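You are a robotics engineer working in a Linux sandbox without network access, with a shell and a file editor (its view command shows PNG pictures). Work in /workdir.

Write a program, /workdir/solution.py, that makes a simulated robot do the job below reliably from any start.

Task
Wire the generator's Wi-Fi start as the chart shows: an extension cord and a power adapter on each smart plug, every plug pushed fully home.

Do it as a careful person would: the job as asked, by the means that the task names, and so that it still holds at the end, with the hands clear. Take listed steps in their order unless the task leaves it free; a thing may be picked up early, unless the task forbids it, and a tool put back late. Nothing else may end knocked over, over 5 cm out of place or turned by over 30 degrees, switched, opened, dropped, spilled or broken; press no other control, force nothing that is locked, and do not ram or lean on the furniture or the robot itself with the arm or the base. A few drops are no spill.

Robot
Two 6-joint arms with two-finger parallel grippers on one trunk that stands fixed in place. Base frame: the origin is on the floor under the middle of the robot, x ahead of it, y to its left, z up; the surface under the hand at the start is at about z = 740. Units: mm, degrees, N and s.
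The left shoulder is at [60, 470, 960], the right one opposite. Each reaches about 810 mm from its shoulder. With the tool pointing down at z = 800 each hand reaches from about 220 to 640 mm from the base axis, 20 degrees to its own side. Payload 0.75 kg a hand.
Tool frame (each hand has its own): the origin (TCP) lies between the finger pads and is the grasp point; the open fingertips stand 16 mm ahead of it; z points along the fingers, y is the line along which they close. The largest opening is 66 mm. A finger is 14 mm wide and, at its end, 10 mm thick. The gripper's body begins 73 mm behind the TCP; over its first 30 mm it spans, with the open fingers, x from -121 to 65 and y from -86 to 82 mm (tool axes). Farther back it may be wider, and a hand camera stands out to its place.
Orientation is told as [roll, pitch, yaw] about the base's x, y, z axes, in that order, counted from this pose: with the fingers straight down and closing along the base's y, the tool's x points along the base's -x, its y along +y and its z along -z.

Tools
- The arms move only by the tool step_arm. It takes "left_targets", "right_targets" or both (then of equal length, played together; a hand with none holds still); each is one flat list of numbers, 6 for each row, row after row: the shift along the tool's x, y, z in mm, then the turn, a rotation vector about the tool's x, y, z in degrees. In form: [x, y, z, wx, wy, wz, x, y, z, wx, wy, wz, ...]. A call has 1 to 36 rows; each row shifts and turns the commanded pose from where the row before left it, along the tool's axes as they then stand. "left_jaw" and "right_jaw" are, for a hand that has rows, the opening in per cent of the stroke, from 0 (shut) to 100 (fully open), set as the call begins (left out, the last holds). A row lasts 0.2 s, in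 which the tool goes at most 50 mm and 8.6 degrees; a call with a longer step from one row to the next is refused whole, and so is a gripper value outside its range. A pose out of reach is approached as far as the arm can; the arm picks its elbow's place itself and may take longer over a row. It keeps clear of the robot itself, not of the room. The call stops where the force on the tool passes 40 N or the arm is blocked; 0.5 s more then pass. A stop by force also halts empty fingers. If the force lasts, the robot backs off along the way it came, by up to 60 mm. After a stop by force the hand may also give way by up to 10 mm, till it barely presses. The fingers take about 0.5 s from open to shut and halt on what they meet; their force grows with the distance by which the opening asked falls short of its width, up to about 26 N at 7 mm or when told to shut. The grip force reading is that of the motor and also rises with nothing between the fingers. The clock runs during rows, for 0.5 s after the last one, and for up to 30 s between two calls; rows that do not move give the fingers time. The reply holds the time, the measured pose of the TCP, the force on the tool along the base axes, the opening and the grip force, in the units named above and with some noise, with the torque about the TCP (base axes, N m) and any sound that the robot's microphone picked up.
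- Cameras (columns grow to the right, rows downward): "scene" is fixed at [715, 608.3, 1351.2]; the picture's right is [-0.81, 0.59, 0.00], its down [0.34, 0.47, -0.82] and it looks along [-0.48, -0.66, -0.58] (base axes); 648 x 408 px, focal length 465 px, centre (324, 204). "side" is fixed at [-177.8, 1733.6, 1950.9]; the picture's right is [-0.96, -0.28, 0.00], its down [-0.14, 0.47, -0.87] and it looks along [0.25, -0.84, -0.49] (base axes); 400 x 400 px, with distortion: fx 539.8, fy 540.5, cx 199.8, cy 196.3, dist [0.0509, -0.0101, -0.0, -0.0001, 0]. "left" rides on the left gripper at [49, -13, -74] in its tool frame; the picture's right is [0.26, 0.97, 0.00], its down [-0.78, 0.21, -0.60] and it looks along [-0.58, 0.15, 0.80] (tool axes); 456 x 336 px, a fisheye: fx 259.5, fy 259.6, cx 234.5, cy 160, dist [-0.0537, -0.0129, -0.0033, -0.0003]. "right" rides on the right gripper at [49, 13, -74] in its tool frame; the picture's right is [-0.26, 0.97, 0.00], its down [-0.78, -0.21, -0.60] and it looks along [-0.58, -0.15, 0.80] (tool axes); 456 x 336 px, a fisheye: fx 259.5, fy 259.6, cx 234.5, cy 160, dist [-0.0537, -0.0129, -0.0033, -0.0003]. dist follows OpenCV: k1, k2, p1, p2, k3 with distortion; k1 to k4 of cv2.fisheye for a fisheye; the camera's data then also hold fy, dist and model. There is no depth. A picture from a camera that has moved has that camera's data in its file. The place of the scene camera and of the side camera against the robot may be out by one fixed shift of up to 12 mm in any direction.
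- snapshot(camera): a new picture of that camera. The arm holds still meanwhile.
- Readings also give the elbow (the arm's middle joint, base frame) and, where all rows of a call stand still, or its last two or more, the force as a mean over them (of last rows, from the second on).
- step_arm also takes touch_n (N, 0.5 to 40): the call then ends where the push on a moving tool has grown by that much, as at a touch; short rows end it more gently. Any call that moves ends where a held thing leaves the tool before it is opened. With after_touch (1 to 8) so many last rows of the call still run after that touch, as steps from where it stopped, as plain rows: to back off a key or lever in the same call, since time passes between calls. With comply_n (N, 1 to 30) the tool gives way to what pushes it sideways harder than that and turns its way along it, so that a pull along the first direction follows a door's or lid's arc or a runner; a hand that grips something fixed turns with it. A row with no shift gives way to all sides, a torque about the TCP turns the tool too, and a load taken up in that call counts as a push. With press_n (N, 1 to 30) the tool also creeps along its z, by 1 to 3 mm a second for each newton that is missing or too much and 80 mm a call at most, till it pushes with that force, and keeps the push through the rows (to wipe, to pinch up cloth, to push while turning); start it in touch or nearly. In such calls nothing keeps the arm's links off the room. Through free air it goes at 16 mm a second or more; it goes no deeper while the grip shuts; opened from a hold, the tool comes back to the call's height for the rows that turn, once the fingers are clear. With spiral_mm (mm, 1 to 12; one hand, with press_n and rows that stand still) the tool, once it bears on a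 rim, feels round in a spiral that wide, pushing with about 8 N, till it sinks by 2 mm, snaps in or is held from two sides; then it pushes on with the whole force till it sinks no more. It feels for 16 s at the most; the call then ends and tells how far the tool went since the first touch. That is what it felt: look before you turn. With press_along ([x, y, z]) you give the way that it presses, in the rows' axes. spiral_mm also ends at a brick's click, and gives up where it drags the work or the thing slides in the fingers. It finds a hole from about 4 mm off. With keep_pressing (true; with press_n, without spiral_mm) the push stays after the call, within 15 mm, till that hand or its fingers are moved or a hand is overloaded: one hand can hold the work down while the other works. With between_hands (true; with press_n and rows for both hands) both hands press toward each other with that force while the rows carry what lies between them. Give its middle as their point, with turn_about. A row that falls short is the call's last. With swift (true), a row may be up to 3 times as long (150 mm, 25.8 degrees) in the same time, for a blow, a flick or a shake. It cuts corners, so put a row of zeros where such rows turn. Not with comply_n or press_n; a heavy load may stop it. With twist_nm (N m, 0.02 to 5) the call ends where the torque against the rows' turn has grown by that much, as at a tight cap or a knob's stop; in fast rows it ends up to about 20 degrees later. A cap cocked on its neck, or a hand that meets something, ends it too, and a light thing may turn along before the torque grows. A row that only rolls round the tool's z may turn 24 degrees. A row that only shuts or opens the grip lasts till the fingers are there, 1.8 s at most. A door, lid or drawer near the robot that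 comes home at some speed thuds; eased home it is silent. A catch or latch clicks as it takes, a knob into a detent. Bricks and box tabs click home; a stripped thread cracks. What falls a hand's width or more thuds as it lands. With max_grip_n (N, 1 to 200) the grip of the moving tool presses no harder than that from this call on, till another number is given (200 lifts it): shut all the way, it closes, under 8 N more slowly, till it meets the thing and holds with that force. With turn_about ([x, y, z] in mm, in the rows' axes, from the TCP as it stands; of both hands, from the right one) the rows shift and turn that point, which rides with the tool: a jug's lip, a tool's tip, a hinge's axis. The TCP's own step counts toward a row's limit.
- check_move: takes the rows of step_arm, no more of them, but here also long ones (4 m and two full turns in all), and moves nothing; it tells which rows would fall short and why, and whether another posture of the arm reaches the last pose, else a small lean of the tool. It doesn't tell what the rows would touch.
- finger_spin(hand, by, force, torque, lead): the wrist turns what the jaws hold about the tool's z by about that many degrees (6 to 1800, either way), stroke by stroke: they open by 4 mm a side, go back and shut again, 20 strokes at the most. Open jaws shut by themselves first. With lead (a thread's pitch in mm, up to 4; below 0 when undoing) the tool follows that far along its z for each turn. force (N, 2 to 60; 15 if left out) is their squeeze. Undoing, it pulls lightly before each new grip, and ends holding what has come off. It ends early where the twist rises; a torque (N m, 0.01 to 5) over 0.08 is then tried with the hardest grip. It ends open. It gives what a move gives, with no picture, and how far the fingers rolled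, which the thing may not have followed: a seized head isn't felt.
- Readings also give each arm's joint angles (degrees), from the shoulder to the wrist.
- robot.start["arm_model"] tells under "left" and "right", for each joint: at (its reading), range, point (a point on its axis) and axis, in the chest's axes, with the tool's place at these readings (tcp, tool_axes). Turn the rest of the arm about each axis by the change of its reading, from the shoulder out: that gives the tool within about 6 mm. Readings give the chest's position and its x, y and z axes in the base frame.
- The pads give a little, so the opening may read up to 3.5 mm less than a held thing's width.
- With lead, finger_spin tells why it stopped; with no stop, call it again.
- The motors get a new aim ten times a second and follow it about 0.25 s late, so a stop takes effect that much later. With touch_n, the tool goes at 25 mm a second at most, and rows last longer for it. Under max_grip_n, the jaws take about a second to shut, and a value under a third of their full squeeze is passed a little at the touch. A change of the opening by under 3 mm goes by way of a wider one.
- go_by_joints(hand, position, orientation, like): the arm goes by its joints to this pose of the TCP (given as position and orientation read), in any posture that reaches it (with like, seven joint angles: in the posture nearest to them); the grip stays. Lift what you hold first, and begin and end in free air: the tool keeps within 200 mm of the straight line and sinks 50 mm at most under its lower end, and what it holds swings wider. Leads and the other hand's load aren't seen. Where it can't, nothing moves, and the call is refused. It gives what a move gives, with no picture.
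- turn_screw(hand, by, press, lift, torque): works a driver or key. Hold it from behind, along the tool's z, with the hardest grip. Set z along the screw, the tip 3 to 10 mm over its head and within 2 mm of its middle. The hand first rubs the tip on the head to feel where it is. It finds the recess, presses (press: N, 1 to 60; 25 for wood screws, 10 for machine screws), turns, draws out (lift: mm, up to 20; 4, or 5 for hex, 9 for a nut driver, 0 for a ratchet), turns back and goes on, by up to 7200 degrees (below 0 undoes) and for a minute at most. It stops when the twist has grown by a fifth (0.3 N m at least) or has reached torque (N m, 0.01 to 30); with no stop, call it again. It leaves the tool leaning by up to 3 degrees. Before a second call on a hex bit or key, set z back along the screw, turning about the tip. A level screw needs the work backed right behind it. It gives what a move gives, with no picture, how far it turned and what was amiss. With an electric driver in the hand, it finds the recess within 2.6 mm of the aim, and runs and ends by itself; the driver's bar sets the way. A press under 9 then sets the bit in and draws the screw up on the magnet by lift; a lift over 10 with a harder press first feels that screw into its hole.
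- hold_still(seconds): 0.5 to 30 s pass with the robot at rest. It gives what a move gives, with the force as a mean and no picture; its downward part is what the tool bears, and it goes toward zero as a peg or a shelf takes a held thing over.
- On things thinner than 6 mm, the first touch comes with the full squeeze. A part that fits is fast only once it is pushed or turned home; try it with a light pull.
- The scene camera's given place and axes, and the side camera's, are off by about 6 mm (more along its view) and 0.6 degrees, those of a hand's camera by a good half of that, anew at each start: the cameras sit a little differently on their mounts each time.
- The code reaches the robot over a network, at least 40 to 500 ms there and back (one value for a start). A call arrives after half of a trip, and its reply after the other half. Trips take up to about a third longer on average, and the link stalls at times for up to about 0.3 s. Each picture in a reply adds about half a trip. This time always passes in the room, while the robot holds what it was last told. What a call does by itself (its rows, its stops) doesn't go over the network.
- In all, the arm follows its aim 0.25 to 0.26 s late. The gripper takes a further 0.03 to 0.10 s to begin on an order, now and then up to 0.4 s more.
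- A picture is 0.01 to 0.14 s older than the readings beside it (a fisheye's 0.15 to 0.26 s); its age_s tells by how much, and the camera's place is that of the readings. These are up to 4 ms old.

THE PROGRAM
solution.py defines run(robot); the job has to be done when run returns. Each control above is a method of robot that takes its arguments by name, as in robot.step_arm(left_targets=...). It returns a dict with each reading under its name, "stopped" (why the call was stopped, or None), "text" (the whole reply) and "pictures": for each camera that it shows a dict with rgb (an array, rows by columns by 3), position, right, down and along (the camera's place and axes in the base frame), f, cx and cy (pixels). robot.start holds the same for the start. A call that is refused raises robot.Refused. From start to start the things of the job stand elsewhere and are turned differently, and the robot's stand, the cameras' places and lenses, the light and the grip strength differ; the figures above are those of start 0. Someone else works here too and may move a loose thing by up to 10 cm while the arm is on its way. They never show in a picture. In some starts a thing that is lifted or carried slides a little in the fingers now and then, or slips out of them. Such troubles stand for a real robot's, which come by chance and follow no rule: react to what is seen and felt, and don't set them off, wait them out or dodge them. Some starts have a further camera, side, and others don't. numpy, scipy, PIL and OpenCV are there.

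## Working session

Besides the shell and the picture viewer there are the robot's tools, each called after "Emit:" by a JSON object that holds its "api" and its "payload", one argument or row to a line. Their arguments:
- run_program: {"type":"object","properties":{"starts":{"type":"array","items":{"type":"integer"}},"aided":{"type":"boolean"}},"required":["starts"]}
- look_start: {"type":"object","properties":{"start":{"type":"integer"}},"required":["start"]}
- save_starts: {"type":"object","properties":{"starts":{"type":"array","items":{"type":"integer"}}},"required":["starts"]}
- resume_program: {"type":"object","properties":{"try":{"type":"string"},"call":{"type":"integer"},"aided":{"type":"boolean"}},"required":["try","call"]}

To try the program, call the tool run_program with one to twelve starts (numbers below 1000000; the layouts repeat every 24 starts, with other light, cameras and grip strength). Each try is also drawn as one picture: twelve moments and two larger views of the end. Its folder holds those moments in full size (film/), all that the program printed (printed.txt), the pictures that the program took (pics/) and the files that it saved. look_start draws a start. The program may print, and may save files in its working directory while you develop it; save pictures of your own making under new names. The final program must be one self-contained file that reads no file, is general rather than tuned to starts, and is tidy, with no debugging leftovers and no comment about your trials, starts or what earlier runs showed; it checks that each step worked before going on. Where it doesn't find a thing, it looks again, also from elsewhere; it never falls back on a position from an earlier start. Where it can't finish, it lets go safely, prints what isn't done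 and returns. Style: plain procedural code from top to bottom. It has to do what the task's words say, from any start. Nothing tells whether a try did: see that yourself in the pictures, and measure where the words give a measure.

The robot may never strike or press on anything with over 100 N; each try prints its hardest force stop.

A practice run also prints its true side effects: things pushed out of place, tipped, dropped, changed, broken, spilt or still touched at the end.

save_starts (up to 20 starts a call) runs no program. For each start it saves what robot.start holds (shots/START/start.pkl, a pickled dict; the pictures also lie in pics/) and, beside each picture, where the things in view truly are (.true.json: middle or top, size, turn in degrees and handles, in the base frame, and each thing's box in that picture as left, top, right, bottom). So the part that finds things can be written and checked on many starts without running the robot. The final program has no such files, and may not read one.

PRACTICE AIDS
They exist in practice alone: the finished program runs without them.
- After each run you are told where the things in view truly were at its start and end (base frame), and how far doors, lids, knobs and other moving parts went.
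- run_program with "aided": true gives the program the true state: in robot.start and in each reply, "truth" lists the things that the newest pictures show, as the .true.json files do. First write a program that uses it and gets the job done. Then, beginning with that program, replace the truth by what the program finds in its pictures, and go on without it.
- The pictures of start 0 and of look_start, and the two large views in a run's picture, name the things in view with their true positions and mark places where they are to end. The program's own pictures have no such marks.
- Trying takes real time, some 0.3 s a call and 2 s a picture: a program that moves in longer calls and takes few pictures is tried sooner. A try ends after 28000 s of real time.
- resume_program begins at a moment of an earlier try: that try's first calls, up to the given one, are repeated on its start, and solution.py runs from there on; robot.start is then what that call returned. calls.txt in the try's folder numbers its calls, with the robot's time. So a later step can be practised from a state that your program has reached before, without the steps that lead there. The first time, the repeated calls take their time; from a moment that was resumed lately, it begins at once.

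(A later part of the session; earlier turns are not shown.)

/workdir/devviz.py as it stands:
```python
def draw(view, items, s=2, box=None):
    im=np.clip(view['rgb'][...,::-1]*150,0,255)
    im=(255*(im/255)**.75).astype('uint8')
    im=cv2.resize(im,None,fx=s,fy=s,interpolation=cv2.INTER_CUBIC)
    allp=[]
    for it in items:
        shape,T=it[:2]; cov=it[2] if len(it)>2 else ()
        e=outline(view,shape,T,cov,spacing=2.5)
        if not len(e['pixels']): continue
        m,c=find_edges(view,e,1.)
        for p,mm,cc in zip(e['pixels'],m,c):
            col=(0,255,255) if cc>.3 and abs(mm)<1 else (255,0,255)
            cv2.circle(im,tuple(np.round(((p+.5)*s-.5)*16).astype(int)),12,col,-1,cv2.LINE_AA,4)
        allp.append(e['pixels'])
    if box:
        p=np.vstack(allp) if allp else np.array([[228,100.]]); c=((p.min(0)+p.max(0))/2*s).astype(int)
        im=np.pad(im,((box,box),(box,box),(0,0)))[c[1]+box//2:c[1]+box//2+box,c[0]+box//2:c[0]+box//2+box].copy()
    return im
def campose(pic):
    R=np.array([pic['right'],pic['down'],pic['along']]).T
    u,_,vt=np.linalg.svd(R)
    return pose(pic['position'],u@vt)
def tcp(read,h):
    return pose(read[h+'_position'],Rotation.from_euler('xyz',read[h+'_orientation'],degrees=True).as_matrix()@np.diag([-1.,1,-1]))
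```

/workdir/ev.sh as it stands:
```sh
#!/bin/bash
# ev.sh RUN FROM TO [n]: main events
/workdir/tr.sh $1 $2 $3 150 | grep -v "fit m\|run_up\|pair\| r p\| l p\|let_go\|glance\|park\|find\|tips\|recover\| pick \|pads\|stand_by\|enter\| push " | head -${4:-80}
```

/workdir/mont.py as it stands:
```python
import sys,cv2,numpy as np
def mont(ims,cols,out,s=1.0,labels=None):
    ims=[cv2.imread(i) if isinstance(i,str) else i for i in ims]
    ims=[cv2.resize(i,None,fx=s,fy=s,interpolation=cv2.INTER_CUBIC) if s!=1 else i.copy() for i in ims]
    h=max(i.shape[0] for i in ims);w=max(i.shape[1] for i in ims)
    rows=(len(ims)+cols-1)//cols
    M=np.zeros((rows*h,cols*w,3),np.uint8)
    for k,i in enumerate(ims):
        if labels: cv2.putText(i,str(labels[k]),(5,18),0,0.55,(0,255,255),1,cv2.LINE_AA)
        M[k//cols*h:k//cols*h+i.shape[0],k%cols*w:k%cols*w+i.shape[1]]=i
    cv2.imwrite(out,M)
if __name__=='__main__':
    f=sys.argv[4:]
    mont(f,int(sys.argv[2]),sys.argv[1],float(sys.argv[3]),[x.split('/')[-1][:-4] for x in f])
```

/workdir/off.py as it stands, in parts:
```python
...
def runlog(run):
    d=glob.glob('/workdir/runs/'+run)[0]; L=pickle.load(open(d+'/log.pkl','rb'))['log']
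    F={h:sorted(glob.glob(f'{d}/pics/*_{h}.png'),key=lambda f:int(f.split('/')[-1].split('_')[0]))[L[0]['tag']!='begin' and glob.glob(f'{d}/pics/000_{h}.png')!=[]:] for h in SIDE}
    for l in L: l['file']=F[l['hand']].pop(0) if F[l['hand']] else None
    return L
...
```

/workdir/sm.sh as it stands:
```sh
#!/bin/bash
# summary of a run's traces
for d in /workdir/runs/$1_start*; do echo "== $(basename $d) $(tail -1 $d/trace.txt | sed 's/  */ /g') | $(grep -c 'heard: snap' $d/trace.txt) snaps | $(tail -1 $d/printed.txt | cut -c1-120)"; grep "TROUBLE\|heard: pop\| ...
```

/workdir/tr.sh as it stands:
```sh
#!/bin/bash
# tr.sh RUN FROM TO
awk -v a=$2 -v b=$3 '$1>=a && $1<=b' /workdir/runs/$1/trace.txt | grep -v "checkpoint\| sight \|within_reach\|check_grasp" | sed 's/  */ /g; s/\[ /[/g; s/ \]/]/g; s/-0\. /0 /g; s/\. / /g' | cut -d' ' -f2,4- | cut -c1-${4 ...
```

Emit:
{"api": "run_program", "payload": {
  "starts": [140,141,143,130,131,134,127,137,122]
}}

```text
start 140: the program ran to its end; ended at 940 s after 463 calls; force stops 0; side effects: none; picture: runs/041_start140/film.png
truly, at the start (base frame, mm): short orange extension cord middle [575.0, 248.0, 785.0]; short orange cord socket middle [471.0, 150.0, 749.0], turned 160.0 degrees; short orange cord plug middle [524.0, 120.0, 750.0], turned 156.0 degrees; short green extension cord middle [409.0, 334.0, 745.0]; short green cord socket middle [315.0, 213.0, 750.0], turned 153.0 degrees; short green cord plug middle [366.0, 179.0, 750.0], turned 153.0 degrees; adapter lead middle [508.0, -420.0, 743.0]; power adapter middle [439.0, -259.0, 755.0], turned 13.0 degrees; barrel plug middle [501.0, -243.0, 746.0], turned 13.0 degrees; adapter lead middle [370.0, -358.0, 743.0]; power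 adapter middle [334.0, -210.0, 755.0], turned 30.0 degrees; barrel plug middle [389.0, -175.0, 746.0], turned 30.0 degrees; green taped smart plug middle [453.0, 6.0, 755.0], turned -177.0 degrees; red taped smart plug middle [534.0, -9.0, 755.0], turned 179.0 degrees
truly, at the end (base frame, mm): short orange extension cord middle [554.0, 316.0, 873.0]; short orange cord socket middle [499.0, 211.0, 756.0], turned 158.0 degrees; short orange cord plug middle [599.0, 281.0, 797.0], turned 90.0 degrees; short green extension cord middle [519.0, 335.0, 835.0]; short green cord socket middle [403.0, 233.0, 756.0], turned 146.0 degrees; short green cord plug middle [597.0, 220.0, 798.0], turned 90.0 degrees; adapter lead middle [483.0, -142.0, 760.0]; power adapter middle [469.0, 137.0, 755.0], turned -22.0 degrees; barrel plug middle [600.0, -239.0, 792.0], turned 90.0 degrees; adapter lead middle [440.0, -119.0, 758.0]; power adapter middle [359.0, 168.0, 755.0], turned -34.0 degrees; barrel plug middle [600.0, -301.0, 793.0], turned 75.0 degrees; green taped smart plug middle [378.0, 206.0, 756.0], turned 146.0 degrees; red taped smart plug middle [480.0, 178.0, 756.0], turned 158.0 degrees
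Everything is plugged in.

start 141: the program ran to its end; ended at 1263 s after 599 calls; force stops 0; side effects: none; picture: runs/041_start141/film.png
truly, at the start (base frame, mm): short orange extension cord middle [601.0, 199.0, 793.0]; short orange cord socket middle [507.0, 100.0, 750.0], turned 149.0 degrees; short orange cord plug middle [553.0, 59.0, 750.0], turned 144.0 degrees; short green extension cord middle [343.0, 278.0, 745.0]; short green cord socket middle [322.0, 127.0, 750.0], turned -177.0 degrees; short green cord plug middle [382.0, 122.0, 750.0], turned -177.0 degrees; adapter lead middle [417.0, -308.0, 743.0]; power adapter middle [461.0, -138.0, 755.0], turned -26.0 degrees; barrel plug middle [520.0, -164.0, 746.0], turned -26.0 degrees; adapter lead middle [373.0, -441.0, 743.0]; power adapter middle [320.0, -274.0, 755.0], turned 5.0 degrees; barrel plug middle [382.0, -268.0, 746.0], turned -6.0 degrees; green taped smart plug middle [454.0, 3.0, 755.0], turned -168.0 degrees; red taped smart plug middle [576.0, -36.0, 755.0], turned 156.0 degrees
truly, at the end (base frame, mm): short orange extension cord middle [497.0, 274.0, 853.0]; short orange cord socket middle [465.0, 142.0, 755.0], turned 164.0 degrees; short orange cord plug middle [599.0, 232.0, 797.0], turned 90.0 degrees; short green extension cord middle [498.0, 250.0, 835.0]; short green cord socket middle [388.0, 120.0, 755.0], turned 148.0 degrees; short green cord plug middle [597.0, 170.0, 797.0], turned 90.0 degrees; adapter lead middle [503.0, -220.0, 763.0]; power adapter middle [443.0, 66.0, 755.0], turned -16.0 degrees; barrel plug middle [600.0, -289.0, 792.0], turned 75.0 degrees; adapter lead middle [446.0, -223.0, 758.0]; power adapter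 middle [346.0, 54.0, 756.0], turned -33.0 degrees; barrel plug middle [600.0, -351.0, 792.0], turned 133.0 degrees; green taped smart plug middle [364.0, 92.0, 756.0], turned 147.0 degrees; red taped smart plug middle [450.0, 108.0, 755.0], turned 164.0 degrees
Trouble: something is in the way at the orange plug.
Trouble: the orange plug has shifted in the fingers.
Trouble: something is in the way at the orange plug.
Trouble: the hand does not settle over the orange plug.
Trouble: the orange plug is not where it was.
Everything is plugged in.

start 143: the program ran to its end; ended at 1105 s after 580 calls; force stops 1, the hardest at 41 N; side effects: none; picture: runs/041_start143/film.png
truly, at the start (base frame, mm): short orange extension cord middle [478.0, 250.0, 744.0]; short orange cord socket middle [444.0, 121.0, 750.0], turned 153.0 degrees; short orange cord plug middle [494.0, 87.0, 750.0], turned 154.0 degrees; short green extension cord middle [275.0, 276.0, 745.0]; short green cord socket middle [275.0, 124.0, 750.0], turned -168.0 degrees; short green cord plug middle [336.0, 128.0, 750.0], turned -169.0 degrees; adapter lead middle [434.0, -317.0, 743.0]; power adapter middle [432.0, -140.0, 755.0], turned -10.0 degrees; barrel plug middle [495.0, -151.0, 746.0], turned -9.0 degrees; adapter lead middle [418.0, -353.0, 744.0]; power adapter middle [305.0, -219.0, 755.0], turned 30.0 degrees; barrel plug middle [360.0, -185.0, 746.0], turned 28.0 degrees; green taped smart plug middle [386.0, -26.0, 755.0], turned -142.0 degrees; red taped smart plug middle [522.0, -14.0, 755.0], turned 175.0 degrees
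truly, at the end (base frame, mm): short orange extension cord middle [456.0, 313.0, 786.0]; short orange cord socket middle [460.0, 142.0, 755.0], turned 174.0 degrees; short orange cord plug middle [547.0, 281.0, 798.0], turned 90.0 degrees; short green extension cord middle [469.0, 292.0, 817.0]; short green cord socket middle [386.0, 133.0, 757.0], turned 160.0 degrees; short green cord plug middle [547.0, 220.0, 797.0], turned 91.0 degrees; adapter lead middle [480.0, -187.0, 763.0]; power adapter middle [452.0, 63.0, 756.0], turned -6.0 degrees; barrel plug middle [550.0, -239.0, 791.0], turned 75.0 degrees; adapter lead middle [449.0, -171.0, 764.0]; power adapter middle [359.0, 59.0, 755.0], turned -20.0 degrees; barrel plug middle [550.0, -301.0, 792.0], turned 150.0 degrees; green taped smart plug middle [369.0, 100.0, 756.0], turned 160.0 degrees; red taped smart plug middle [451.0, 106.0, 755.0], turned 174.0 degrees
Trouble: the STOP barrel does not enter the relay.
Everything is plugged in.

start 130: the program ran to its end; ended at 1357 s after 706 calls; force stops 0; side effects: none; picture: runs/041_start130/film.png
truly, at the start (base frame, mm): short orange extension cord middle [434.0, 332.0, 746.0]; short orange cord socket middle [456.0, 178.0, 750.0], turned -161.0 degrees; short orange cord plug middle [517.0, 197.0, 750.0], turned -161.0 degrees; short green extension cord middle [399.0, 365.0, 768.0]; short green cord socket middle [316.0, 238.0, 754.0], turned 63.0 degrees; short green cord plug middle [374.0, 211.0, 756.0], turned 80.0 degrees; adapter lead middle [502.0, -319.0, 743.0]; power adapter middle [488.0, -164.0, 755.0], turned 19.0 degrees; barrel plug middle [548.0, -141.0, 746.0], turned 19.0 degrees; adapter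 lead middle [396.0, -408.0, 743.0]; power adapter middle [338.0, -242.0, 755.0], turned 9.0 degrees; barrel plug middle [401.0, -230.0, 746.0], turned 9.0 degrees; green taped smart plug middle [437.0, -22.0, 755.0], turned 176.0 degrees; red taped smart plug middle [541.0, -1.0, 755.0], turned -174.0 degrees
truly, at the end (base frame, mm): short orange extension cord middle [497.0, 267.0, 792.0]; short orange cord socket middle [501.0, 69.0, 755.0], turned -177.0 degrees; short orange cord plug middle [598.0, 282.0, 797.0], turned 91.0 degrees; short green extension cord middle [427.0, 245.0, 778.0]; short green cord socket middle [326.0, 132.0, 756.0], turned 150.0 degrees; short green cord plug middle [400.0, 86.0, 758.0], turned 156.0 degrees; adapter lead middle [498.0, -242.0, 762.0]; power adapter middle [506.0, -10.0, 755.0], turned 3.0 degrees; barrel plug middle [600.0, -239.0, 791.0], turned 75.0 degrees; adapter lead middle [405.0, -193.0, 759.0]; power adapter middle [287.0, 63.0, 755.0], turned -30.0 degrees; barrel plug middle [600.0, -301.0, 792.0], turned 75.0 degrees; green taped smart plug middle [303.0, 102.0, 755.0], turned 150.0 degrees; red taped smart plug middle [498.0, 32.0, 755.0], turned -177.0 degrees
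Trouble: the hand does not settle over the red smart plug.
Trouble: something is in the way at the green plug.
Trouble: something is in the way at the green plug.
Trouble: something is in the way at the green plug.
Trouble: something is in the way at the green plug.
Trouble: something is in the way at the green plug.
Trouble: something is in the way at the green plug.
Trouble: something is in the way at the green plug.
Trouble: something is in the way at the green plug.
Trouble: something is in the way at the green plug.
Trouble: something is in the way at the green plug.
Trouble: something is in the way at the green plug.
Trouble: something is in the way at the green plug.
Not plugged in: green plug.

start 131: the program ran to its end; ended at 1696 s after 822 calls; force stops 0; side effects: none; picture: runs/041_start131/film.png
truly, at the start (base frame, mm): short orange extension cord middle [422.0, 247.0, 747.0]; short orange cord socket middle [479.0, 106.0, 751.0], turned -147.0 degrees; short orange cord plug middle [530.0, 129.0, 750.0], turned -147.0 degrees; short green extension cord middle [391.0, 127.0, 745.0]; short green cord socket middle [302.0, 5.0, 750.0], turned 158.0 degrees; short green cord plug middle [354.0, -32.0, 750.0], turned 155.0 degrees; adapter lead middle [510.0, -468.0, 743.0]; power adapter middle [462.0, -300.0, 755.0], turned 5.0 degrees; barrel plug middle [526.0, -291.0, 746.0], turned 5.0 degrees; adapter lead middle [400.0, -328.0, 743.0]; power adapter middle [392.0, -195.0, 755.0], turned 37.0 degrees; barrel plug middle [441.0, -154.0, 746.0], turned 37.0 degrees; green taped smart plug middle [456.0, -81.0, 755.0], turned 178.0 degrees; red taped smart plug middle [540.0, -66.0, 755.0], turned -175.0 degrees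; wiring chart middle [741.0, -105.0, 873.0], turned -86.0 degrees
truly, at the end (base frame, mm): short orange extension cord middle [455.0, 243.0, 752.0]; short orange cord socket middle [519.0, 106.0, 755.0], turned -148.0 degrees; short orange cord plug middle [491.0, 98.0, 753.0], turned -175.0 degrees; short green extension cord middle [429.0, 198.0, 745.0]; short green cord socket middle [331.0, 87.0, 755.0], turned 155.0 degrees; short green cord plug middle [368.0, 46.0, 750.0], turned 148.0 degrees; adapter lead middle [551.0, -213.0, 763.0]; power adapter middle [561.0, 39.0, 756.0], turned 32.0 degrees; barrel plug middle [600.0, -289.0, 792.0], turned 74.0 degrees; adapter lead middle [422.0, -239.0, 760.0]; power adapter middle [298.0, 15.0, 755.0], turned -24.0 degrees; barrel plug middle [600.0, -351.0, 792.0], turned 134.0 degrees; red taped smart plug middle [534.0, 72.0, 755.0], turned -148.0 degrees; green taped smart plug middle [311.0, 55.0, 755.0], turned 156.0 degrees; wiring chart middle [741.0, -105.0, 873.0], turned -86.0 degrees
Trouble: the orange plug is nowhere to be seen.
Trouble: the orange plug is nowhere to be seen.
Trouble: the orange plug is nowhere to be seen.
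Trouble: the orange plug is nowhere to be seen.
Trouble: the orange plug is nowhere to be seen.
Trouble: the orange plug is nowhere to be seen.
.py", line 1463, in take
    run_up(hand, hovering(goal(), over), downward(goal()), attempt)
    ~~~~~~^^^^^^^^^^^^^^^^^^^^^^^^^^^^^^^^^^^^^^^^^^^^^^^^^^^^^^^^^
  File "solution.py", line 2087, in run_up
    _run_up(hand, T, *d); note('run_up miss', offset(inverse(T) @ tool_now(hand)))
    ~~~~~~~^^^^^^^^^^^^^
  File "solution.py", line 773, in run_up
    drive({hand: [aim_for(hand, q - back, -way)] * 2 + approach}, pace=12)
    ~~~~~^^^^^^^^^^^^^^^^^^^^^^^^^^^^^^^^^^^^^^^^^^^^^^^^^^^^^^^^^^^^^^^^^
  File "solution.py", line 717, in drive
    reply = ROBOT['reply'] = listen(ROBOT['robot'].step_arm(**options))
                                    ~~~~~~~~~~~~~~~~~~~~~~~^^^^^^^^^^^
  File "solution.py", line 2006, in step_arm
    if DEV['call'] > 820: raise RuntimeError('development cutoff')
                          ^^^^^^^^^^^^^^^^^^^^^^^^^^^^^^^^^^^^^^^^
RuntimeError: development cutoff

start 134: the program ran to its end; ended at 856 s after 429 calls; force stops 0; side effects: none; picture: runs/041_start134/film.png
truly, at the start (base frame, mm): short orange extension cord middle [474.0, 167.0, 745.0]; short orange cord socket middle [379.0, 47.0, 750.0], turned 153.0 degrees; short orange cord plug middle [429.0, 13.0, 750.0], turned 153.0 degrees; short green extension cord middle [393.0, 331.0, 745.0]; short green cord socket middle [339.0, 188.0, 750.0], turned 171.0 degrees; short green cord plug middle [397.0, 171.0, 750.0], turned 170.0 degrees; adapter lead middle [464.0, -297.0, 743.0]; power adapter middle [475.0, -122.0, 755.0], turned -14.0 degrees; barrel plug middle [538.0, -136.0, 746.0], turned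 -14.0 degrees; adapter lead middle [295.0, -436.0, 741.0]; power adapter middle [350.0, -269.0, 755.0], turned -29.0 degrees; barrel plug middle [407.0, -298.0, 746.0], turned -29.0 degrees; green taped smart plug middle [512.0, 59.0, 755.0], turned 178.0 degrees; red taped smart plug middle [608.0, 18.0, 755.0], turned -177.0 degrees
truly, at the end (base frame, mm): short orange extension cord middle [525.0, 322.0, 795.0]; short orange cord socket middle [498.0, 137.0, 755.0], turned 178.0 degrees; short orange cord plug middle [598.0, 282.0, 797.0], turned 91.0 degrees; short green extension cord middle [536.0, 311.0, 826.0]; short green cord socket middle [409.0, 189.0, 756.0], turned 139.0 degrees; short green cord plug middle [598.0, 219.0, 797.0], turned 90.0 degrees; adapter lead middle [480.0, -193.0, 759.0]; power adapter middle [495.0, 58.0, 755.0], turned -2.0 degrees; barrel plug middle [600.0, -239.0, 791.0], turned 75.0 degrees; adapter lead middle [427.0, -147.0, 759.0]; power adapter middle [357.0, 129.0, 756.0], turned -41.0 degrees; barrel plug middle [600.0, -301.0, 792.0], turned 75.0 degrees; green taped smart plug middle [381.0, 165.0, 756.0], turned 139.0 degrees; red taped smart plug middle [492.0, 100.0, 755.0], turned 178.0 degrees
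Everything is plugged in.

start 127: the program ran to its end; ended at 1120 s after 542 calls; force stops 0; side effects: none; picture: runs/041_start127/film.png
truly, at the start (base frame, mm): short orange extension cord middle [497.0, 77.0, 749.0]; short orange cord socket middle [520.0, -22.0, 750.0], turned 158.0 degrees; short orange cord plug middle [573.0, -51.0, 750.0], turned 159.0 degrees; short green extension cord middle [372.0, 163.0, 745.0]; short green cord socket middle [272.0, 47.0, 750.0], turned 150.0 degrees; short green cord plug middle [320.0, 11.0, 750.0], turned 150.0 degrees; adapter lead middle [447.0, -414.0, 743.0]; power adapter middle [449.0, -244.0, 755.0], turned -3.0 degrees; barrel plug middle [513.0, -245.0, 746.0], turned -3.0 degrees; adapter lead middle [242.0, -466.0, 741.0]; power adapter middle [292.0, -298.0, 755.0], turned -27.0 degrees; barrel plug middle [350.0, -325.0, 746.0], turned -27.0 degrees; green taped smart plug middle [346.0, -77.0, 755.0], turned -171.0 degrees; red taped smart plug middle [468.0, -105.0, 755.0], turned 149.0 degrees; wiring chart middle [760.0, -138.0, 873.0], turned -95.0 degrees
truly, at the end (base frame, mm): short orange extension cord middle [463.0, 193.0, 784.0]; short orange cord socket middle [471.0, 38.0, 756.0], turned 157.0 degrees; short orange cord plug middle [547.0, 182.0, 797.0], turned 90.0 degrees; short green extension cord middle [477.0, 204.0, 824.0]; short green cord socket middle [398.0, 57.0, 755.0], turned 162.0 degrees; short green cord plug middle [547.0, 120.0, 797.0], turned 90.0 degrees; adapter lead middle [428.0, -289.0, 759.0]; power adapter middle [440.0, -34.0, 755.0], turned -23.0 degrees; barrel plug middle [550.0, -339.0, 792.0], turned 61.0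 degrees; adapter lead middle [413.0, -287.0, 758.0]; power adapter middle [373.0, -18.0, 756.0], turned -18.0 degrees; barrel plug middle [550.0, -401.0, 792.0], turned 135.0 degrees; green taped smart plug middle [382.0, 24.0, 756.0], turned 162.0 degrees; red taped smart plug middle [452.0, 7.0, 755.0], turned 157.0 degrees
Everything is plugged in.

start 137: the program ran to its end; ended at 895 s after 442 calls; force stops 0; side effects: none; picture: runs/041_start137/film.png
truly, at the start (base frame, mm): short orange extension cord middle [471.0, 255.0, 745.0]; short orange cord socket middle [416.0, 113.0, 750.0], turned 170.0 degrees; short orange cord plug middle [474.0, 95.0, 750.0], turned 170.0 degrees; short green extension cord middle [304.0, 194.0, 745.0]; short green cord socket middle [303.0, 41.0, 750.0], turned -169.0 degrees; short green cord plug middle [363.0, 45.0, 750.0], turned -169.0 degrees; adapter lead middle [499.0, -271.0, 743.0]; power adapter middle [460.0, -122.0, 755.0], turned 28.0 degrees; barrel plug middle [515.0, -89.0, 746.0], turned 28.0 degrees; adapter lead middle [387.0, -400.0, 743.0]; power adapter middle [330.0, -234.0, 755.0], turned 8.0 degrees; barrel plug middle [393.0, -222.0, 746.0], turned 8.0 degrees; green taped smart plug middle [440.0, 11.0, 755.0], turned -175.0 degrees; red taped smart plug middle [573.0, -1.0, 755.0], turned 160.0 degrees
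truly, at the end (base frame, mm): short orange extension cord middle [528.0, 317.0, 797.0]; short orange cord socket middle [498.0, 130.0, 755.0], turned 174.0 degrees; short orange cord plug middle [598.0, 281.0, 797.0], turned 90.0 degrees; short green extension cord middle [521.0, 296.0, 817.0]; short green cord socket middle [433.0, 143.0, 756.0], turned 157.0 degrees; short green cord plug middle [597.0, 220.0, 797.0], turned 91.0 degrees; adapter lead middle [510.0, -212.0, 763.0]; power adapter middle [490.0, 52.0, 755.0], turned -6.0 degrees; barrel plug middle [600.0, -239.0, 792.0], turned 75.0 degrees; adapter lead middle [456.0, -207.0, 755.0]; power adapter middle [403.0, 70.0, 755.0], turned -23.0 degrees; barrel plug middle [600.0, -301.0, 791.0], turned 75.0 degrees; green taped smart plug middle [414.0, 111.0, 755.0], turned 157.0 degrees; red taped smart plug middle [489.0, 94.0, 755.0], turned 174.0 degrees
Everything is plugged in.

start 122: the program ran to its end; ended at 884 s after 468 calls; force stops 0; side effects: none; picture: runs/041_start122/film.png
truly, at the start (base frame, mm): short orange extension cord middle [518.0, 210.0, 744.0]; short orange cord socket middle [453.0, 93.0, 750.0], turned 140.0 degrees; short orange cord plug middle [494.0, 49.0, 750.0], turned 140.0 degrees; short green extension cord middle [289.0, 232.0, 745.0]; short green cord socket middle [294.0, 80.0, 750.0], turned -167.0 degrees; short green cord plug middle [355.0, 86.0, 750.0], turned -167.0 degrees; adapter lead middle [451.0, -388.0, 743.0]; power adapter middle [461.0, -213.0, 755.0], turned -14.0 degrees; barrel plug middle [524.0, -226.0, 746.0], turned -14.0 degrees; adapter lead middle [315.0, -476.0, 743.0]; power adapter middle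 [320.0, -301.0, 755.0], turned -12.0 degrees; barrel plug middle [383.0, -312.0, 746.0], turned -12.0 degrees; green taped smart plug middle [410.0, -43.0, 755.0], turned -164.0 degrees; red taped smart plug middle [530.0, -61.0, 755.0], turned -170.0 degrees; wiring chart middle [747.0, -88.0, 873.0], turned -75.0 degrees
truly, at the end (base frame, mm): short orange extension cord middle [525.0, 290.0, 792.0]; short orange cord socket middle [503.0, 129.0, 756.0], turned 162.0 degrees; short orange cord plug middle [598.0, 231.0, 797.0], turned 91.0 degrees; short green extension cord middle [515.0, 251.0, 824.0]; short green cord socket middle [410.0, 108.0, 757.0], turned 154.0 degrees; short green cord plug middle [597.0, 170.0, 797.0], turned 91.0 degrees; adapter lead middle [521.0, -230.0, 762.0]; power adapter middle [478.0, 54.0, 756.0], turned -18.0 degrees; barrel plug middle [600.0, -289.0, 791.0], turned 75.0 degrees; adapter lead middle [455.0, -242.0, 756.0]; power adapter middle [375.0, 37.0, 755.0], turned -26.0 degrees; barrel plug middle [600.0, -351.0, 792.0], turned 134.0 degrees; green taped smart plug middle [389.0, 77.0, 756.0], turned 154.0 degrees; red taped smart plug middle [487.0, 96.0, 756.0], turned 162.0 degrees
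Everything is plugged in.
```

```bash
cd /workdir; ./sm.sh 041 6; for s in 140 141 143 130 131 134 127 137 122; do echo -n "$s slides: "; grep -c " slide " runs/041_start$s/trace.txt; done; ./tr.sh 041_start140 18 75 | grep -v "fit m\|run_up\|pair" | cut -c1-110 | head -60
```

```text
== 041_start122  468 884 end: real 1843 s, cpu 99 s, mem 247 | 8 snaps | Everything is plugged in.
== 041_start127  542 1120 end: real 2301 s, cpu 115 s, mem 252 | 8 snaps | Everything is plugged in.
== 041_start130  706 1356 end: real 2741 s, cpu 128 s, mem 250 | 7 snaps | Not plugged in: green plug.
274 the hand does not settle over the red smart plug
510 something is in the way at the green plug
526 something is in the way at the green plug
542 something is in the way at the green plug
558 something is in the way at the green plug
575 something is in the way at the green plug
== 041_start131  822 1696 end: real 2998 s, cpu 251 s, mem 249 | 6 snaps | 
508 the orange plug is nowhere to be seen
559 the orange plug is nowhere to be seen
610 the orange plug is nowhere to be seen
661 the orange plug is nowhere to be seen
712 the orange plug is nowhere to be seen
763 the orange plug is nowhere to be seen
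== 041_start134  429 856 end: real 1834 s, cpu 77 s, mem 250 | 8 snaps | Everything is plugged in.
== 041_start137  442 895 end: real 1723 s, cpu 78 s, mem 251 | 8 snaps | Everything is plugged in.
== 041_start140  463 940 end: real 1899 s, cpu 94 s, mem 250 | 8 snaps | Everything is plugged in.
== 041_start141  599 1263 end: real 2591 s, cpu 118 s, mem 253 | 8 snaps | Everything is plugged in.
367 something is in the way at the orange plug
383 the orange plug has shifted in the fingers
435 something is in the way at the orange plug
475 the hand does not settle over the orange plug
501 the orange plug is not where it was
== 041_start143  580 1104 end: real 2406 s, cpu 98 s, mem 254 | 8 snaps | Everything is plugged in.
85 stopped in row 10 (right hand): the force on the tool passed its limit at 41 
94 the STOP barrel does not enter the relay
140 slides: 2
141 slides: 3
143 slides: 4
130 slides: 2
131 slides: 2
134 slides: 3
127 slides: 7
137 slides: 4
122 slides: 7
18 True {'near': np.float64(261.0), 'left': np.float64(540.0)} [0.5 -0.3 -0.1 -2.7 -2 -3.9] [-1.4 -0.1 0 1.8 0
18 plug_into_box START barrel relay START
18 park left
18 pick right START barrel
18 find right START barrel
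18 glance right START barrel [391.6 -178.2 746.4] 0 200
20 take right START barrel G((-12, 0) f0 s0 t35) True
25 before shutting: miss (base) [-0.3 1 0.9] F [-3 -0.1 1.8]
27 opening 12.1
28 pads [-15.3 -0.1 6.9] lean 35
29 insert right relay [0 -31 0.]/165
30 pads [-15 0 7.9] lean 34
32 tips [-6.8 -0.7 3.3] ang [-0.2 -0.5 -0.]
32 enter right relay [0 -31 0.]/165 [603 -276 779.]/-1
34 tips [-3.4 -1.9 3.] ang [-0.2 -1.2 -0.3]
36 tips [-1.5 1 1.2] ang [-0.3 -1 0.]
38 tips [-0.3 0.6 1.1] ang [0.1 -0.3 0.4]
40 tips [1.8 0.1 0.] ang [0.2 -0.1 0.1]
40 slide right [602 -307 779.]/-7 .
42 tips [3.9 0 -0.] ang [0.5 0.2 -0.]
42 push right relay [0 -31 0.]/165 [603 -276 779.]/-1 30
43 r p[589.3 -303.6 803.3] F[-2.5 -0.7 9.4] o12.1
44 TEXT ['heard: snap']
44 r p[589.1 -303.5 800.7] F[2.5 0 7.7] o12.1
45 let_go right
47 plug_into_box STOP barrel relay STOP
47 park left
47 pick right STOP barrel
47 find right STOP barrel
47 glance right STOP barrel [502.2 -248.3 746.4] 0 200
49 take right STOP barrel G((-12, 0) f0 s0 t29) True
58 before shutting: miss (base) [-1.2 -0.2 -0.8] F [-2.6 0.3 2.1]
60 opening 11.6
61 pads [-14.7 -0.1 5.] lean 30
62 insert right relay [0 31 0.]/180
63 pads [-14 0 6.] lean 29
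65 tips [-8.1 -0.5 1.9] ang [0 -0.5 0.1]
65 enter right relay [0 31 0.]/180 [603 -276 779.]/-0
67 tips [-3.5 0 2.5] ang [-0.3 -0.5 0.1]
69 tips [-1.5 0.3 1.2] ang [0.1 -0.2 0.1]
71 tips [1.6 0.2 -0.2] ang [0.3 -0.1 -0.3]
71 slide right [604 -245 779.]/3 .
73 tips [5.7 0.2 0.7] ang [0.4 -0.3 -0.5]
73 push right relay [0 31 0.]/180 [603 -275 779.]/-0 30
74 TEXT ['heard: snap']
74 r p[589.7 -244.6 797.7] F[-6.1 -3.1 9.5] o11.6
75 let_go right
```

```bash
cd /workdir && ./ev.sh 041_start130 100 720 150 | grep -v "fetch\|make_way\|hand_over\|heard\|meet\|insert" | cut -c1-100 | tail -75
```

```text
351 before shutting: miss (base) [0.2 0 0.6] F [-3.5 1.9 1.9]
353 opening 25.7
353 put_down left [461 144 750.]/-82
362 take right red smart plug G((-18.5, 5.1) f0 s0 t35) True
369 before shutting: miss (base) [1.3 -0.6 1.9] F [-2.3 -2.5 1.1]
371 opening 61.0
375 take left orange socket G((-14, 0) f0 s0 t35) True
380 before shutting: miss (base) [0 0.6 0.1] F [-0.8 1.1 2.5]
382 opening 25.7
411 lay_down right
411 put_down right [451 66 756.]/87
415 plug_into_box orange plug outlet STOP
416 uncover left orange plug
418 rearrange left orange plug 0
418 take left orange plug G((-6, -3) f0 s0 t12) False
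425 before shutting: miss (base) [-0.8 -0.6 -1.] F [0.5 -1.1 0.7]
427 opening 25.6
427 put_down left [541 88 750.]/-61
433 take left orange plug G((-14, 0) f0 s0 t35) True
438 before shutting: miss (base) [0.2 -0.4 -0.] F [-3.3 1.7 1.]
440 opening 25.8
463 plug_into_box green plug outlet START
463 uncover left green plug
469 take left red smart plug G((-18.5, 5.1) f0 s0 t-12) False
478 before shutting: miss (base) [0.1 0.5 -1.] F [-2.5 3.7 1.3]
480 opening 61.2
480 put_down left [495 61 756.]/89
486 rearrange left green plug 0
488 take left green smart plug G((-18.5, 5.1) f0 s0 t12) False
495 before shutting: miss (base) [-0.2 -0.5 1.2] F [-1.7 3.1 1.9]
497 opening 61.1
497 put_down left [318 119 756.]/68
504 take left green plug G((-14, 0) f0 s0 t35) True
509 before shutting: miss (base) [-0.2 2.5 -2.1] F [-2.2 0.8 0.7]
510 TROUBLE something is in the way at the green plug
514 plug_into_box green plug outlet START
514 uncover left green plug
520 take left green plug G((-14, 0) f0 s0 t35) True
525 before shutting: miss (base) [-0.9 -0.9 -0.] F [-0.5 0.1 1.7]
526 TROUBLE something is in the way at the green plug
530 plug_into_box green plug outlet START
530 uncover left green plug
536 take left green plug G((-14, 0) f0 s0 t35) True
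541 before shutting: miss (base) [-1 0.7 0.6] F [0 0.4 1.4]
542 TROUBLE something is in the way at the green plug
546 plug_into_box green plug outlet START
546 uncover left green plug
552 take left green plug G((-14, 0) f0 s0 t39) True
557 before shutting: miss (base) [-2.2 1.5 -2.7] F [-1.1 0.3 1.3]
558 TROUBLE something is in the way at the green plug
563 plug_into_box green plug outlet START
563 uncover left green plug
569 take left green plug G((-14, 0) f0 s0 t35) True
574 before shutting: miss (base) [0.1 -0.8 0.4] F [-0.1 -0.1 1.5]
575 TROUBLE something is in the way at the green plug
579 plug_into_box green plug outlet START
579 uncover left green plug
585 take left green plug G((-14, 0) f0 s0 t35) True
590 before shutting: miss (base) [-0.7 0.6 -0.9] F [-0.9 -0.3 1.]
591 TROUBLE something is in the way at the green plug
595 plug_into_box green plug outlet START
595 uncover left green plug
601 take left green plug G((-14, 0) f0 s0 t39) True
606 before shutting: miss (base) [-2.7 2.7 -2.] F [-2.7 2.2 1.5]
607 TROUBLE something is in the way at the green plug
611 plug_into_box green plug outlet START
611 uncover left green plug
617 take left green plug G((-14, 0) f0 s-4 t39) True
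622 before shutting: miss (base) [-1.5 1.2 -0.6] F [-1.7 0.9 0.9]
623 TROUBLE something is in the way at the green plug
627 plug_into_box green plug outlet START
627 uncover left green plug
633 take left green plug G((-14, 0) f0 s-4 t39) True
638 before shutting: miss (base) [-0.5 -1.4 1.6] F [0.1 0 1.9]
639 TROUBLE something is in the way at the green plug
```

```bash
cd /workdir && ./tr.sh 041_start130 502 527 | cut -c1-110 | head -40; python3 show.py 041_start130 '[2,4,486,504,506,508,520,522,524,556]' .8
```

```text
502 find left green plug
502 glance left green plug [398.7 119.6 754.9] 0 200
504 take left green plug G((-14, 0) f0 s0 t35) True
506 fit m0.82 sh0.95 d [0.3 -0.4 0.3 21.7 6.2 -3.5]
507 run_up miss [0 0.8 0.9 -0.4 0.3 -0.1]
508 fit m0.82 sh1.00 d [-1.2 2.1 2.6 1.6 2 -1.4]
509 before shutting: miss (base) [-0.2 2.5 -2.1] F [-2.2 0.8 0.7]
510 TROUBLE something is in the way at the green plug
510 recover
511 park right
511 let_go left
513 park left
514 plug_into_box green plug outlet START
514 park right
514 uncover left green plug
514 find left red smart plug
514 glance left red smart plug [491.6 46.4 755.5] 0 200
516 find left green plug
516 glance left green plug [397.8 110.7 754.6] 0 200
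518 pick left green plug
518 find left green plug
518 glance left green plug [395.5 112.2 752.4] 0 200
520 take left green plug G((-14, 0) f0 s0 t35) True
522 fit m0.86 sh0.91 d [-1.5 3.6 3.5 -3.6 -0.4 0.7]
523 run_up miss [-0.5 -0.2 -0.2 0.1 -0.1 -0.3]
524 fit m0.83 sh1.00 d [-0.2 2.2 2.8 0.7 -0.1 0.4]
525 before shutting: miss (base) [-0.9 -0.9 -0.] F [-0.5 0.1 1.7]
526 TROUBLE something is in the way at the green plug
526 recover
527 park right
527 let_go left
```

View /workdir/v/a.png

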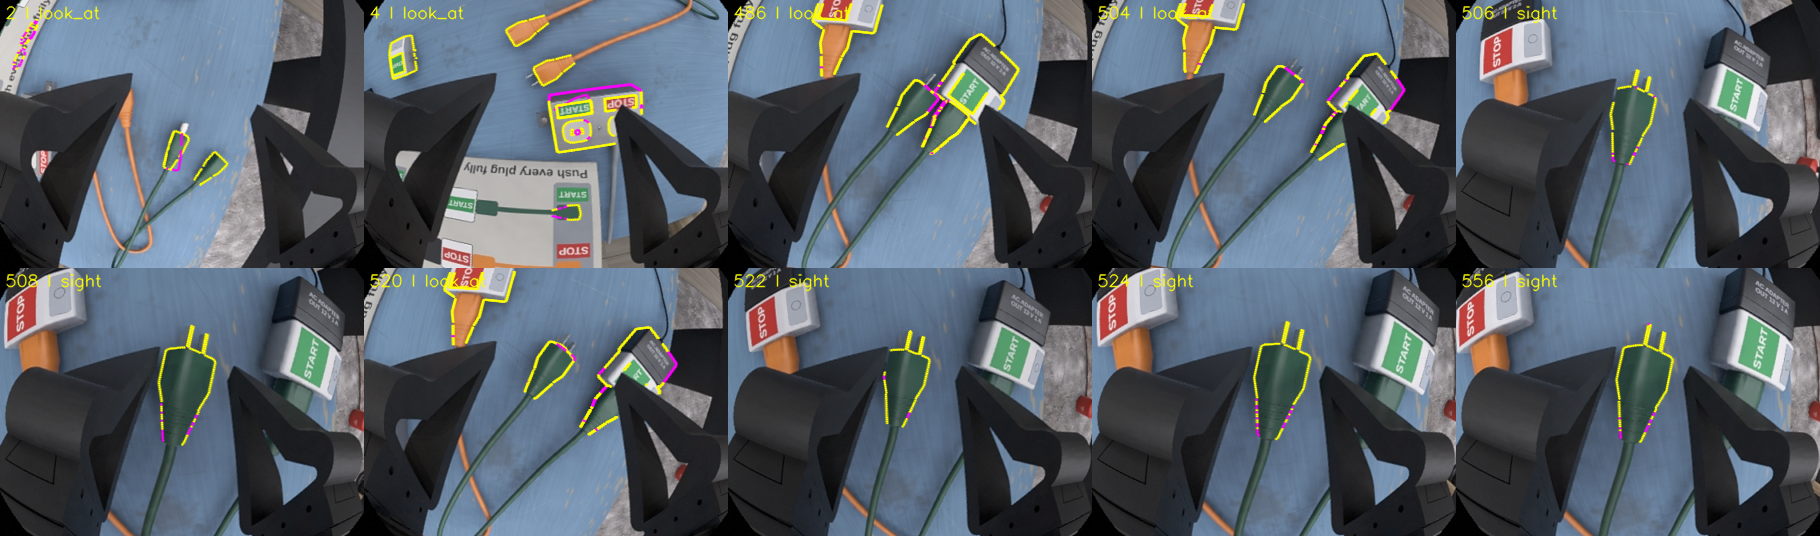

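```bash
cd /workdir && python3 - <<'E'
exec(open('off.py').read())
import re
L=runlog('041_start130')
for l in L:
    if l['call'] in (508,524,540,556,573): 
        T=l['places']['green plug']; print(l['call'],T[:3,3],'roll %.0f'%np.degrees(np.arctan2(T[2,1],T[2,2])),'pitch %.0f'%np.degrees(np.arcsin(T[2,0])))
E
ls runs/041_start130; grep -n "" runs/041_start130/calls.txt | sed -n '509,513p' | cut -c1-250; grep -h -A14 "opening 2[789]\|opening 30" runs/0[34][0-9]_start*/trace.txt | grep "opening\|pads\|TROUBLE\|put_down" | sed 's/  */ /g' | cut -d' ' -f2,4- | cut -c1-60 | tr '\n' ';'
```

```text
508 [392.56  98.08 751.78] roll 33 pitch -8
524 [391.13 100.98 751.37] roll 33 pitch -11
540 [388.18 101.53 750.99] roll 33 pitch -11
556 [386.11 102.2  750.2 ] roll 33 pitch -12
573 [382.63 104.28 750.56] roll 33 pitch -12
calls.txt
film
film.png
log.pkl
pics
printed.txt
solution.py
trace.txt
509:509 1011.2 s step_arm
510:510 1012.9 s step_arm
511:511 1014.4 s step_arm
512:512 1016.2 s step_arm
513:513 1018.4 s step_arm
394 opening 27.5;394 put_down left [544. 29. 750.]/-67;408 opening 28.0;409 pads [-12.9 -0.2 -1.4] lean 34;411 pads [-12.9 -0.1 -1.1] lean 34;487 opening 28.4;487 put_down left [519. 307. 750.]/-42;741 opening 27.9;741 put_down left [324. 245. 750.]/-163;745 TROUBLE stopped in row 5 (left hand): the held thing lef;380 opening 28.9;516 opening 27.4;
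```

```bash
cd /workdir && ./ev.sh 041_start131 330 520 150 | grep -v "fetch\|make_way\|hand_over\|heard\|before" | cut -c1-100; ./tr.sh 041_start131 440 470 | grep -v "fit m\|run_up" | cut -c1-100 | head -30
```

```text
330 insert right orange socket [0 0 0.]/180
360 lay_down right
360 put_down right [473 64 756.]/90
364 plug_into_box orange plug outlet STOP
365 uncover left orange plug
367 rearrange left orange plug 0
367 bring_closer left orange plug 0
367 take left orange plug G((-14, 0) f0 s0 t12) False
377 opening 25.6
377 put_down left [422 185 750.]/-95
384 rearrange left orange plug 0
386 take left red smart plug G((-18.5, 5.1) f0 s0 t0) False
393 opening 61.1
393 put_down left [502 103 756.]/108
400 rearrange left orange plug 0
402 take left red smart plug G((-18.5, 5.1) f0 s0 t-12) False
411 opening 60.5
411 put_down left [493 41 756.]/138
424 rearrange left orange plug 0
426 take left red smart plug G((-18.5, 5.1) f0 s0 t-12) False
433 opening 61.1
433 put_down left [533 82 756.]/138
444 rearrange left orange plug 0
446 take left red smart plug G((-18.5, 5.1) f0 s0 t-12) False
453 opening 61.2
453 put_down left [453 3 756.]/138
508 TROUBLE the orange plug is nowhere to be seen
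509 plug_into_box orange plug outlet STOP
509 uncover left orange plug
440 glance left orange plug [448.6 41 750.5] -50 270
442 glance left orange plug [388.6 111 750.5] 0 250
444 rearrange left orange plug 0
444 fetch orange plug  0 left
444 fetch orange plug  8 left
444 hand_over left orange plug
444 fetch orange plug  8
444 make_way orange plug 0
444 fetch red smart plug  0
444 park right
444 find left red smart plug
444 glance left red smart plug [545.3 69.4 755.5] 0 200
446 take left red smart plug G((-18.5, 5.1) f0 s0 t-12) False
451 before shutting: miss (base) [0 1.1 0.2] F [-6 4.2 1.2]
453 opening 61.2
453 put_down left [453 3 756.]/138
455 let_go left
457 park left
458 find left orange plug
458 glance left orange plug [490.9 82.3 750.5] 0 200
460 glance left orange plug [490.9 82.3 750.5] -50 270
462 glance left orange plug [430.9 152.3 750.5] 0 250
464 glance left orange plug [430.9 12.3 750.5] 0 250
466 glance left orange plug [560.9 82.3 750.5] -90 250
468 glance left orange plug [320 0 740.] 0 280
470 glance left orange plug [320 170 740.] 0 280
```

```bash
cd /workdir && ./tr.sh 041_start131 364 386 | grep -v "fit m\|run_up\|park\|let_go" | cut -c1-80 | tr '\n' ';'; python3 show.py 041_start131 '[363,367,369,384,400,418,420,424,440,444,460,462]' .8
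```

```text
364 plug_into_box orange plug outlet STOP;365 uncover left orange plug;365 pick left orange plug;365 find left orange plug;365 glance left orange plug [531.8 119.4 750.5] 0 200;367 rearrange left orange plug 0;367 fetch orange plug  0 left;367 make_way orange plug 0;367 fetch orange plug  8 left;367 make_way orange plug 8;367 hand_over left orange plug;367 fetch orange plug  0 left True;367 bring_closer left orange plug 0;367 fetch orange plug  8 left;367 take left orange plug G((-14, 0) f0 s0 t12) False;375 before shutting: miss (base) [0.5 0.5 -1.2] F [3.2 -2.5 10.4];377 opening 25.6;377 put_down left [422 185 750.]/-95;382 find left orange plug;382 glance left orange plug [426.1 195.4 758.6] 0 200;384 rearrange left orange plug 0;384 fetch orange plug  0 left;384 make_way orange plug 0;384 fetch red smart plug  0;384 find left red smart plug;384 glance left red smart plug [466.6 105.3 755.5] 0 200;386 take left red smart plug G((-18.5, 5.1) f0 s0 t0) False;
```

View /workdir/v/a.png

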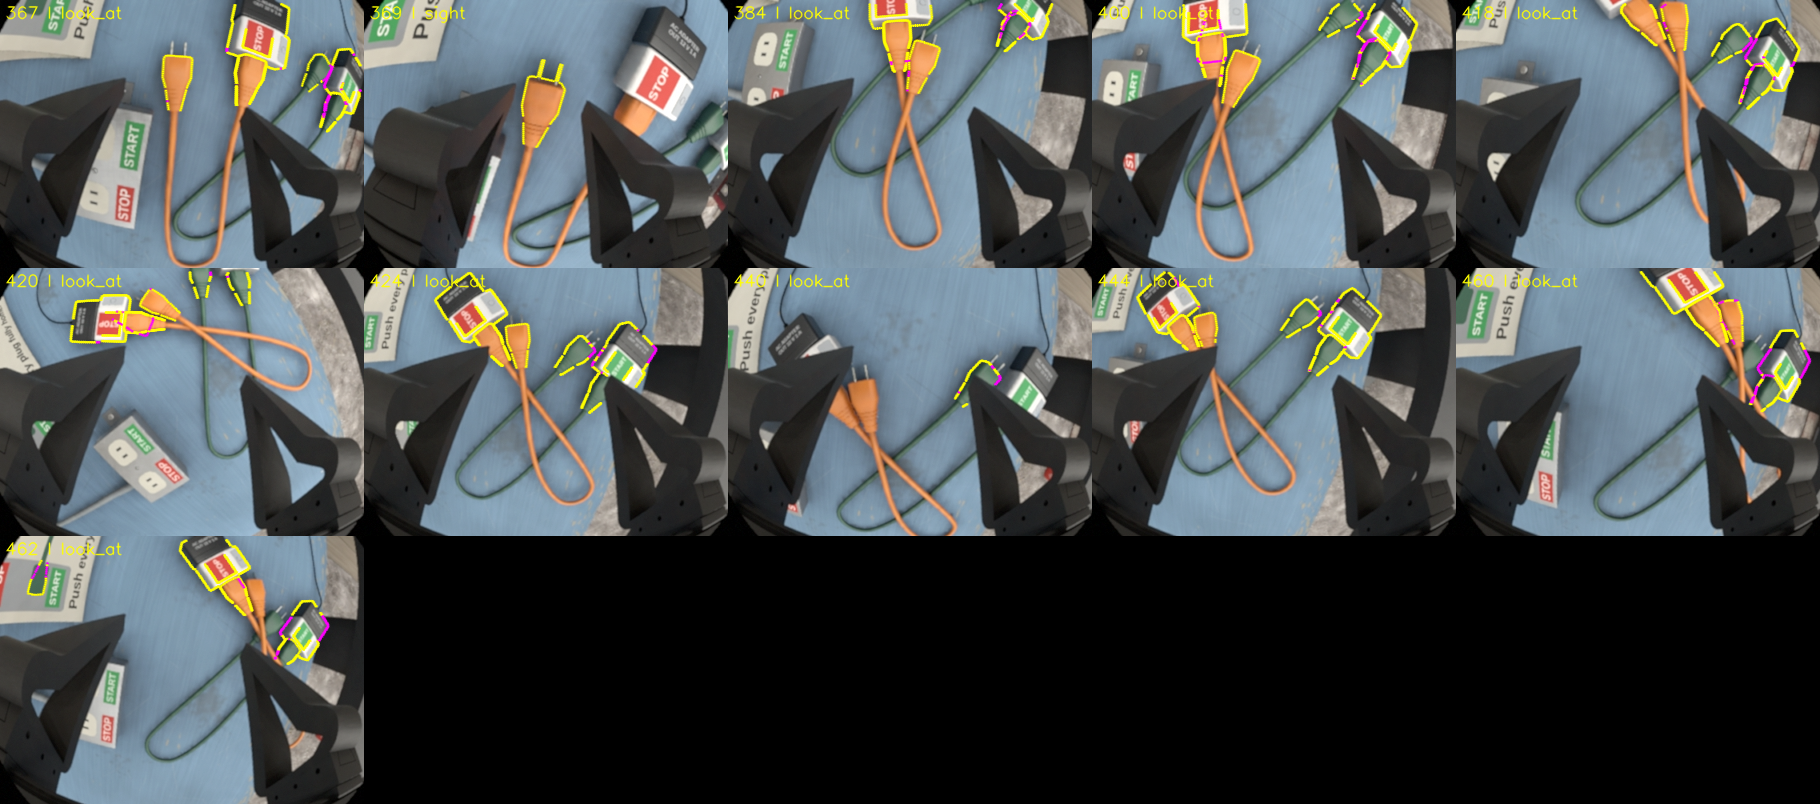

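```bash
cd /workdir && ./tr.sh 041_start143 64 135 | grep -v "fit m\|run_up\|park\|let_go\|glance\|find" | cut -c1-125 | head -70; grep -l "opening 28.9\|opening 27.4\|opening 28.0" runs/0[34]*/trace.txt
```

```text
69 before shutting: miss (base) [-0.4 0.9 0.2] F [-2.4 -0.7 2.1]
71 opening 12.5
72 pads [-15.1 0.1 4.2] lean 36
73 insert right relay [0 31 0.]/165
74 pads [-14.8 0.2 4.3] lean 36
76 pair [0.55, 0.6] dX [0.5 -1.4 0.8 -0.1 0.3 0.2] slip [-0.1 0 -0.1 0 0.2 -0.]
76 tips [-39.7 -8.5 -10.9] ang [-0.6 3.5 -1.]
76 enter right relay [0 31 0.]/165 [550 -272 778.]/-0
78 pair [0.54, 0.6] dX [-0.1 -0.2 0 0 0.1 0.] slip [0 0 -0.1 0 0.2 -0.1]
78 tips [-39.6 -6.9 -12.6] ang [-0.5 3.8 -1.]
80 pair [0.52, 0.62] dX [0.1 -0.1 0.2 0 0.1 -0.1] slip [0.1 0 0 0 0 0.]
80 tips [-38.1 -6.6 -9.8] ang [-0.1 3.3 -1.9]
82 pair [0.5, 0.65] dX [-0.1 0.3 -0.3 0.1 0.1 0.1] slip [0.1 0 0 0 0.1 -0.]
82 tips [-38 -10.1 -6.2] ang [-0.5 2.6 -2.1]
84 pair [0.59, 0.66] dX [-0.1 0 0.2 0 0.1 -0.] slip [0 0 -0.1 0 0.2 -0.]
84 tips [-37.8 -20.4 -0.] ang [-1.6 2.7 -3.4]
85 TEXT ['stopped in row 10 (right hand): the force on the tool passed its limit at 41 N (the readings are from after the sto
85 TROUBLE stopped in row 10 (right hand): the force on the tool passed its limit at 41 N (the readings are from after the st
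87 pads [-14.7 0.3 4.4] lean 36
89 pair [0.42, 0.13] dX [0.6 -1.2 0.9 -0.2 0.4 -0.2] slip [0 0.1 0 0 0 -0.]
91 pads [-15 0.1 4.3] lean 36
93 pair [0.49, 0.14] dX [-1.4 -1.1 2.4 -0.7 0.5 -0.3] slip [0.1 0 0 0 -0.1 0.]
94 TROUBLE the STOP barrel does not enter the relay
94 recover
96 lay_down right
96 put_down right [392 -209 746.]/98
101 plug_into_box STOP barrel relay STOP
101 pick right STOP barrel
103 take right STOP barrel G((-12, 0) f0 s0 t35) True
122 before shutting: miss (base) [-1.2 -1.1 0.4] F [-0.8 -1.2 2.9]
124 opening 11.7
125 pads [-16.6 0 2.7] lean 35
126 insert right relay [0 31 0.]/165
127 pads [-16.4 0 2.9] lean 35
129 pair [0.66, 0.93] dX [0.5 -1.2 1.1 0 0.4 0.3] slip [0 0 -0.1 0 0.2 0.]
129 tips [-2.1 2.5 3.1] ang [1.8 -0.7 -0.6]
129 enter right relay [0 31 0.]/165 [550 -272 779.]/-0
131 pair [0.68, 0.95] dX [0.2 0.1 -0.1 0.1 0.2 0.] slip [0 0 -0.1 0 0.1 0.]
131 tips [-0.8 3.5 2.3] ang [1.8 -0.7 -0.7]
133 pair [0.68, 0.94] dX [-0.3 0.2 0.2 -0.1 0.2 -0.] slip [0 0 -0.1 0 0.2 -0.]
133 tips [-0.4 0.4 0.5] ang [0.9 -0.2 -0.5]
135 pair [0.75, 0.94] dX [-0.1 -0.2 -0.1 0.1 0.1 0.] slip [0 0 0 0 0.2 -0.]
135 tips [2.6 0.3 0.3] ang [0.8 -0.2 -0.7]
135 push right relay [0 31 0.]/165 [550 -271 779.]/0 30
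runs/031_start45/trace.txt
runs/041_start141/trace.txt
```

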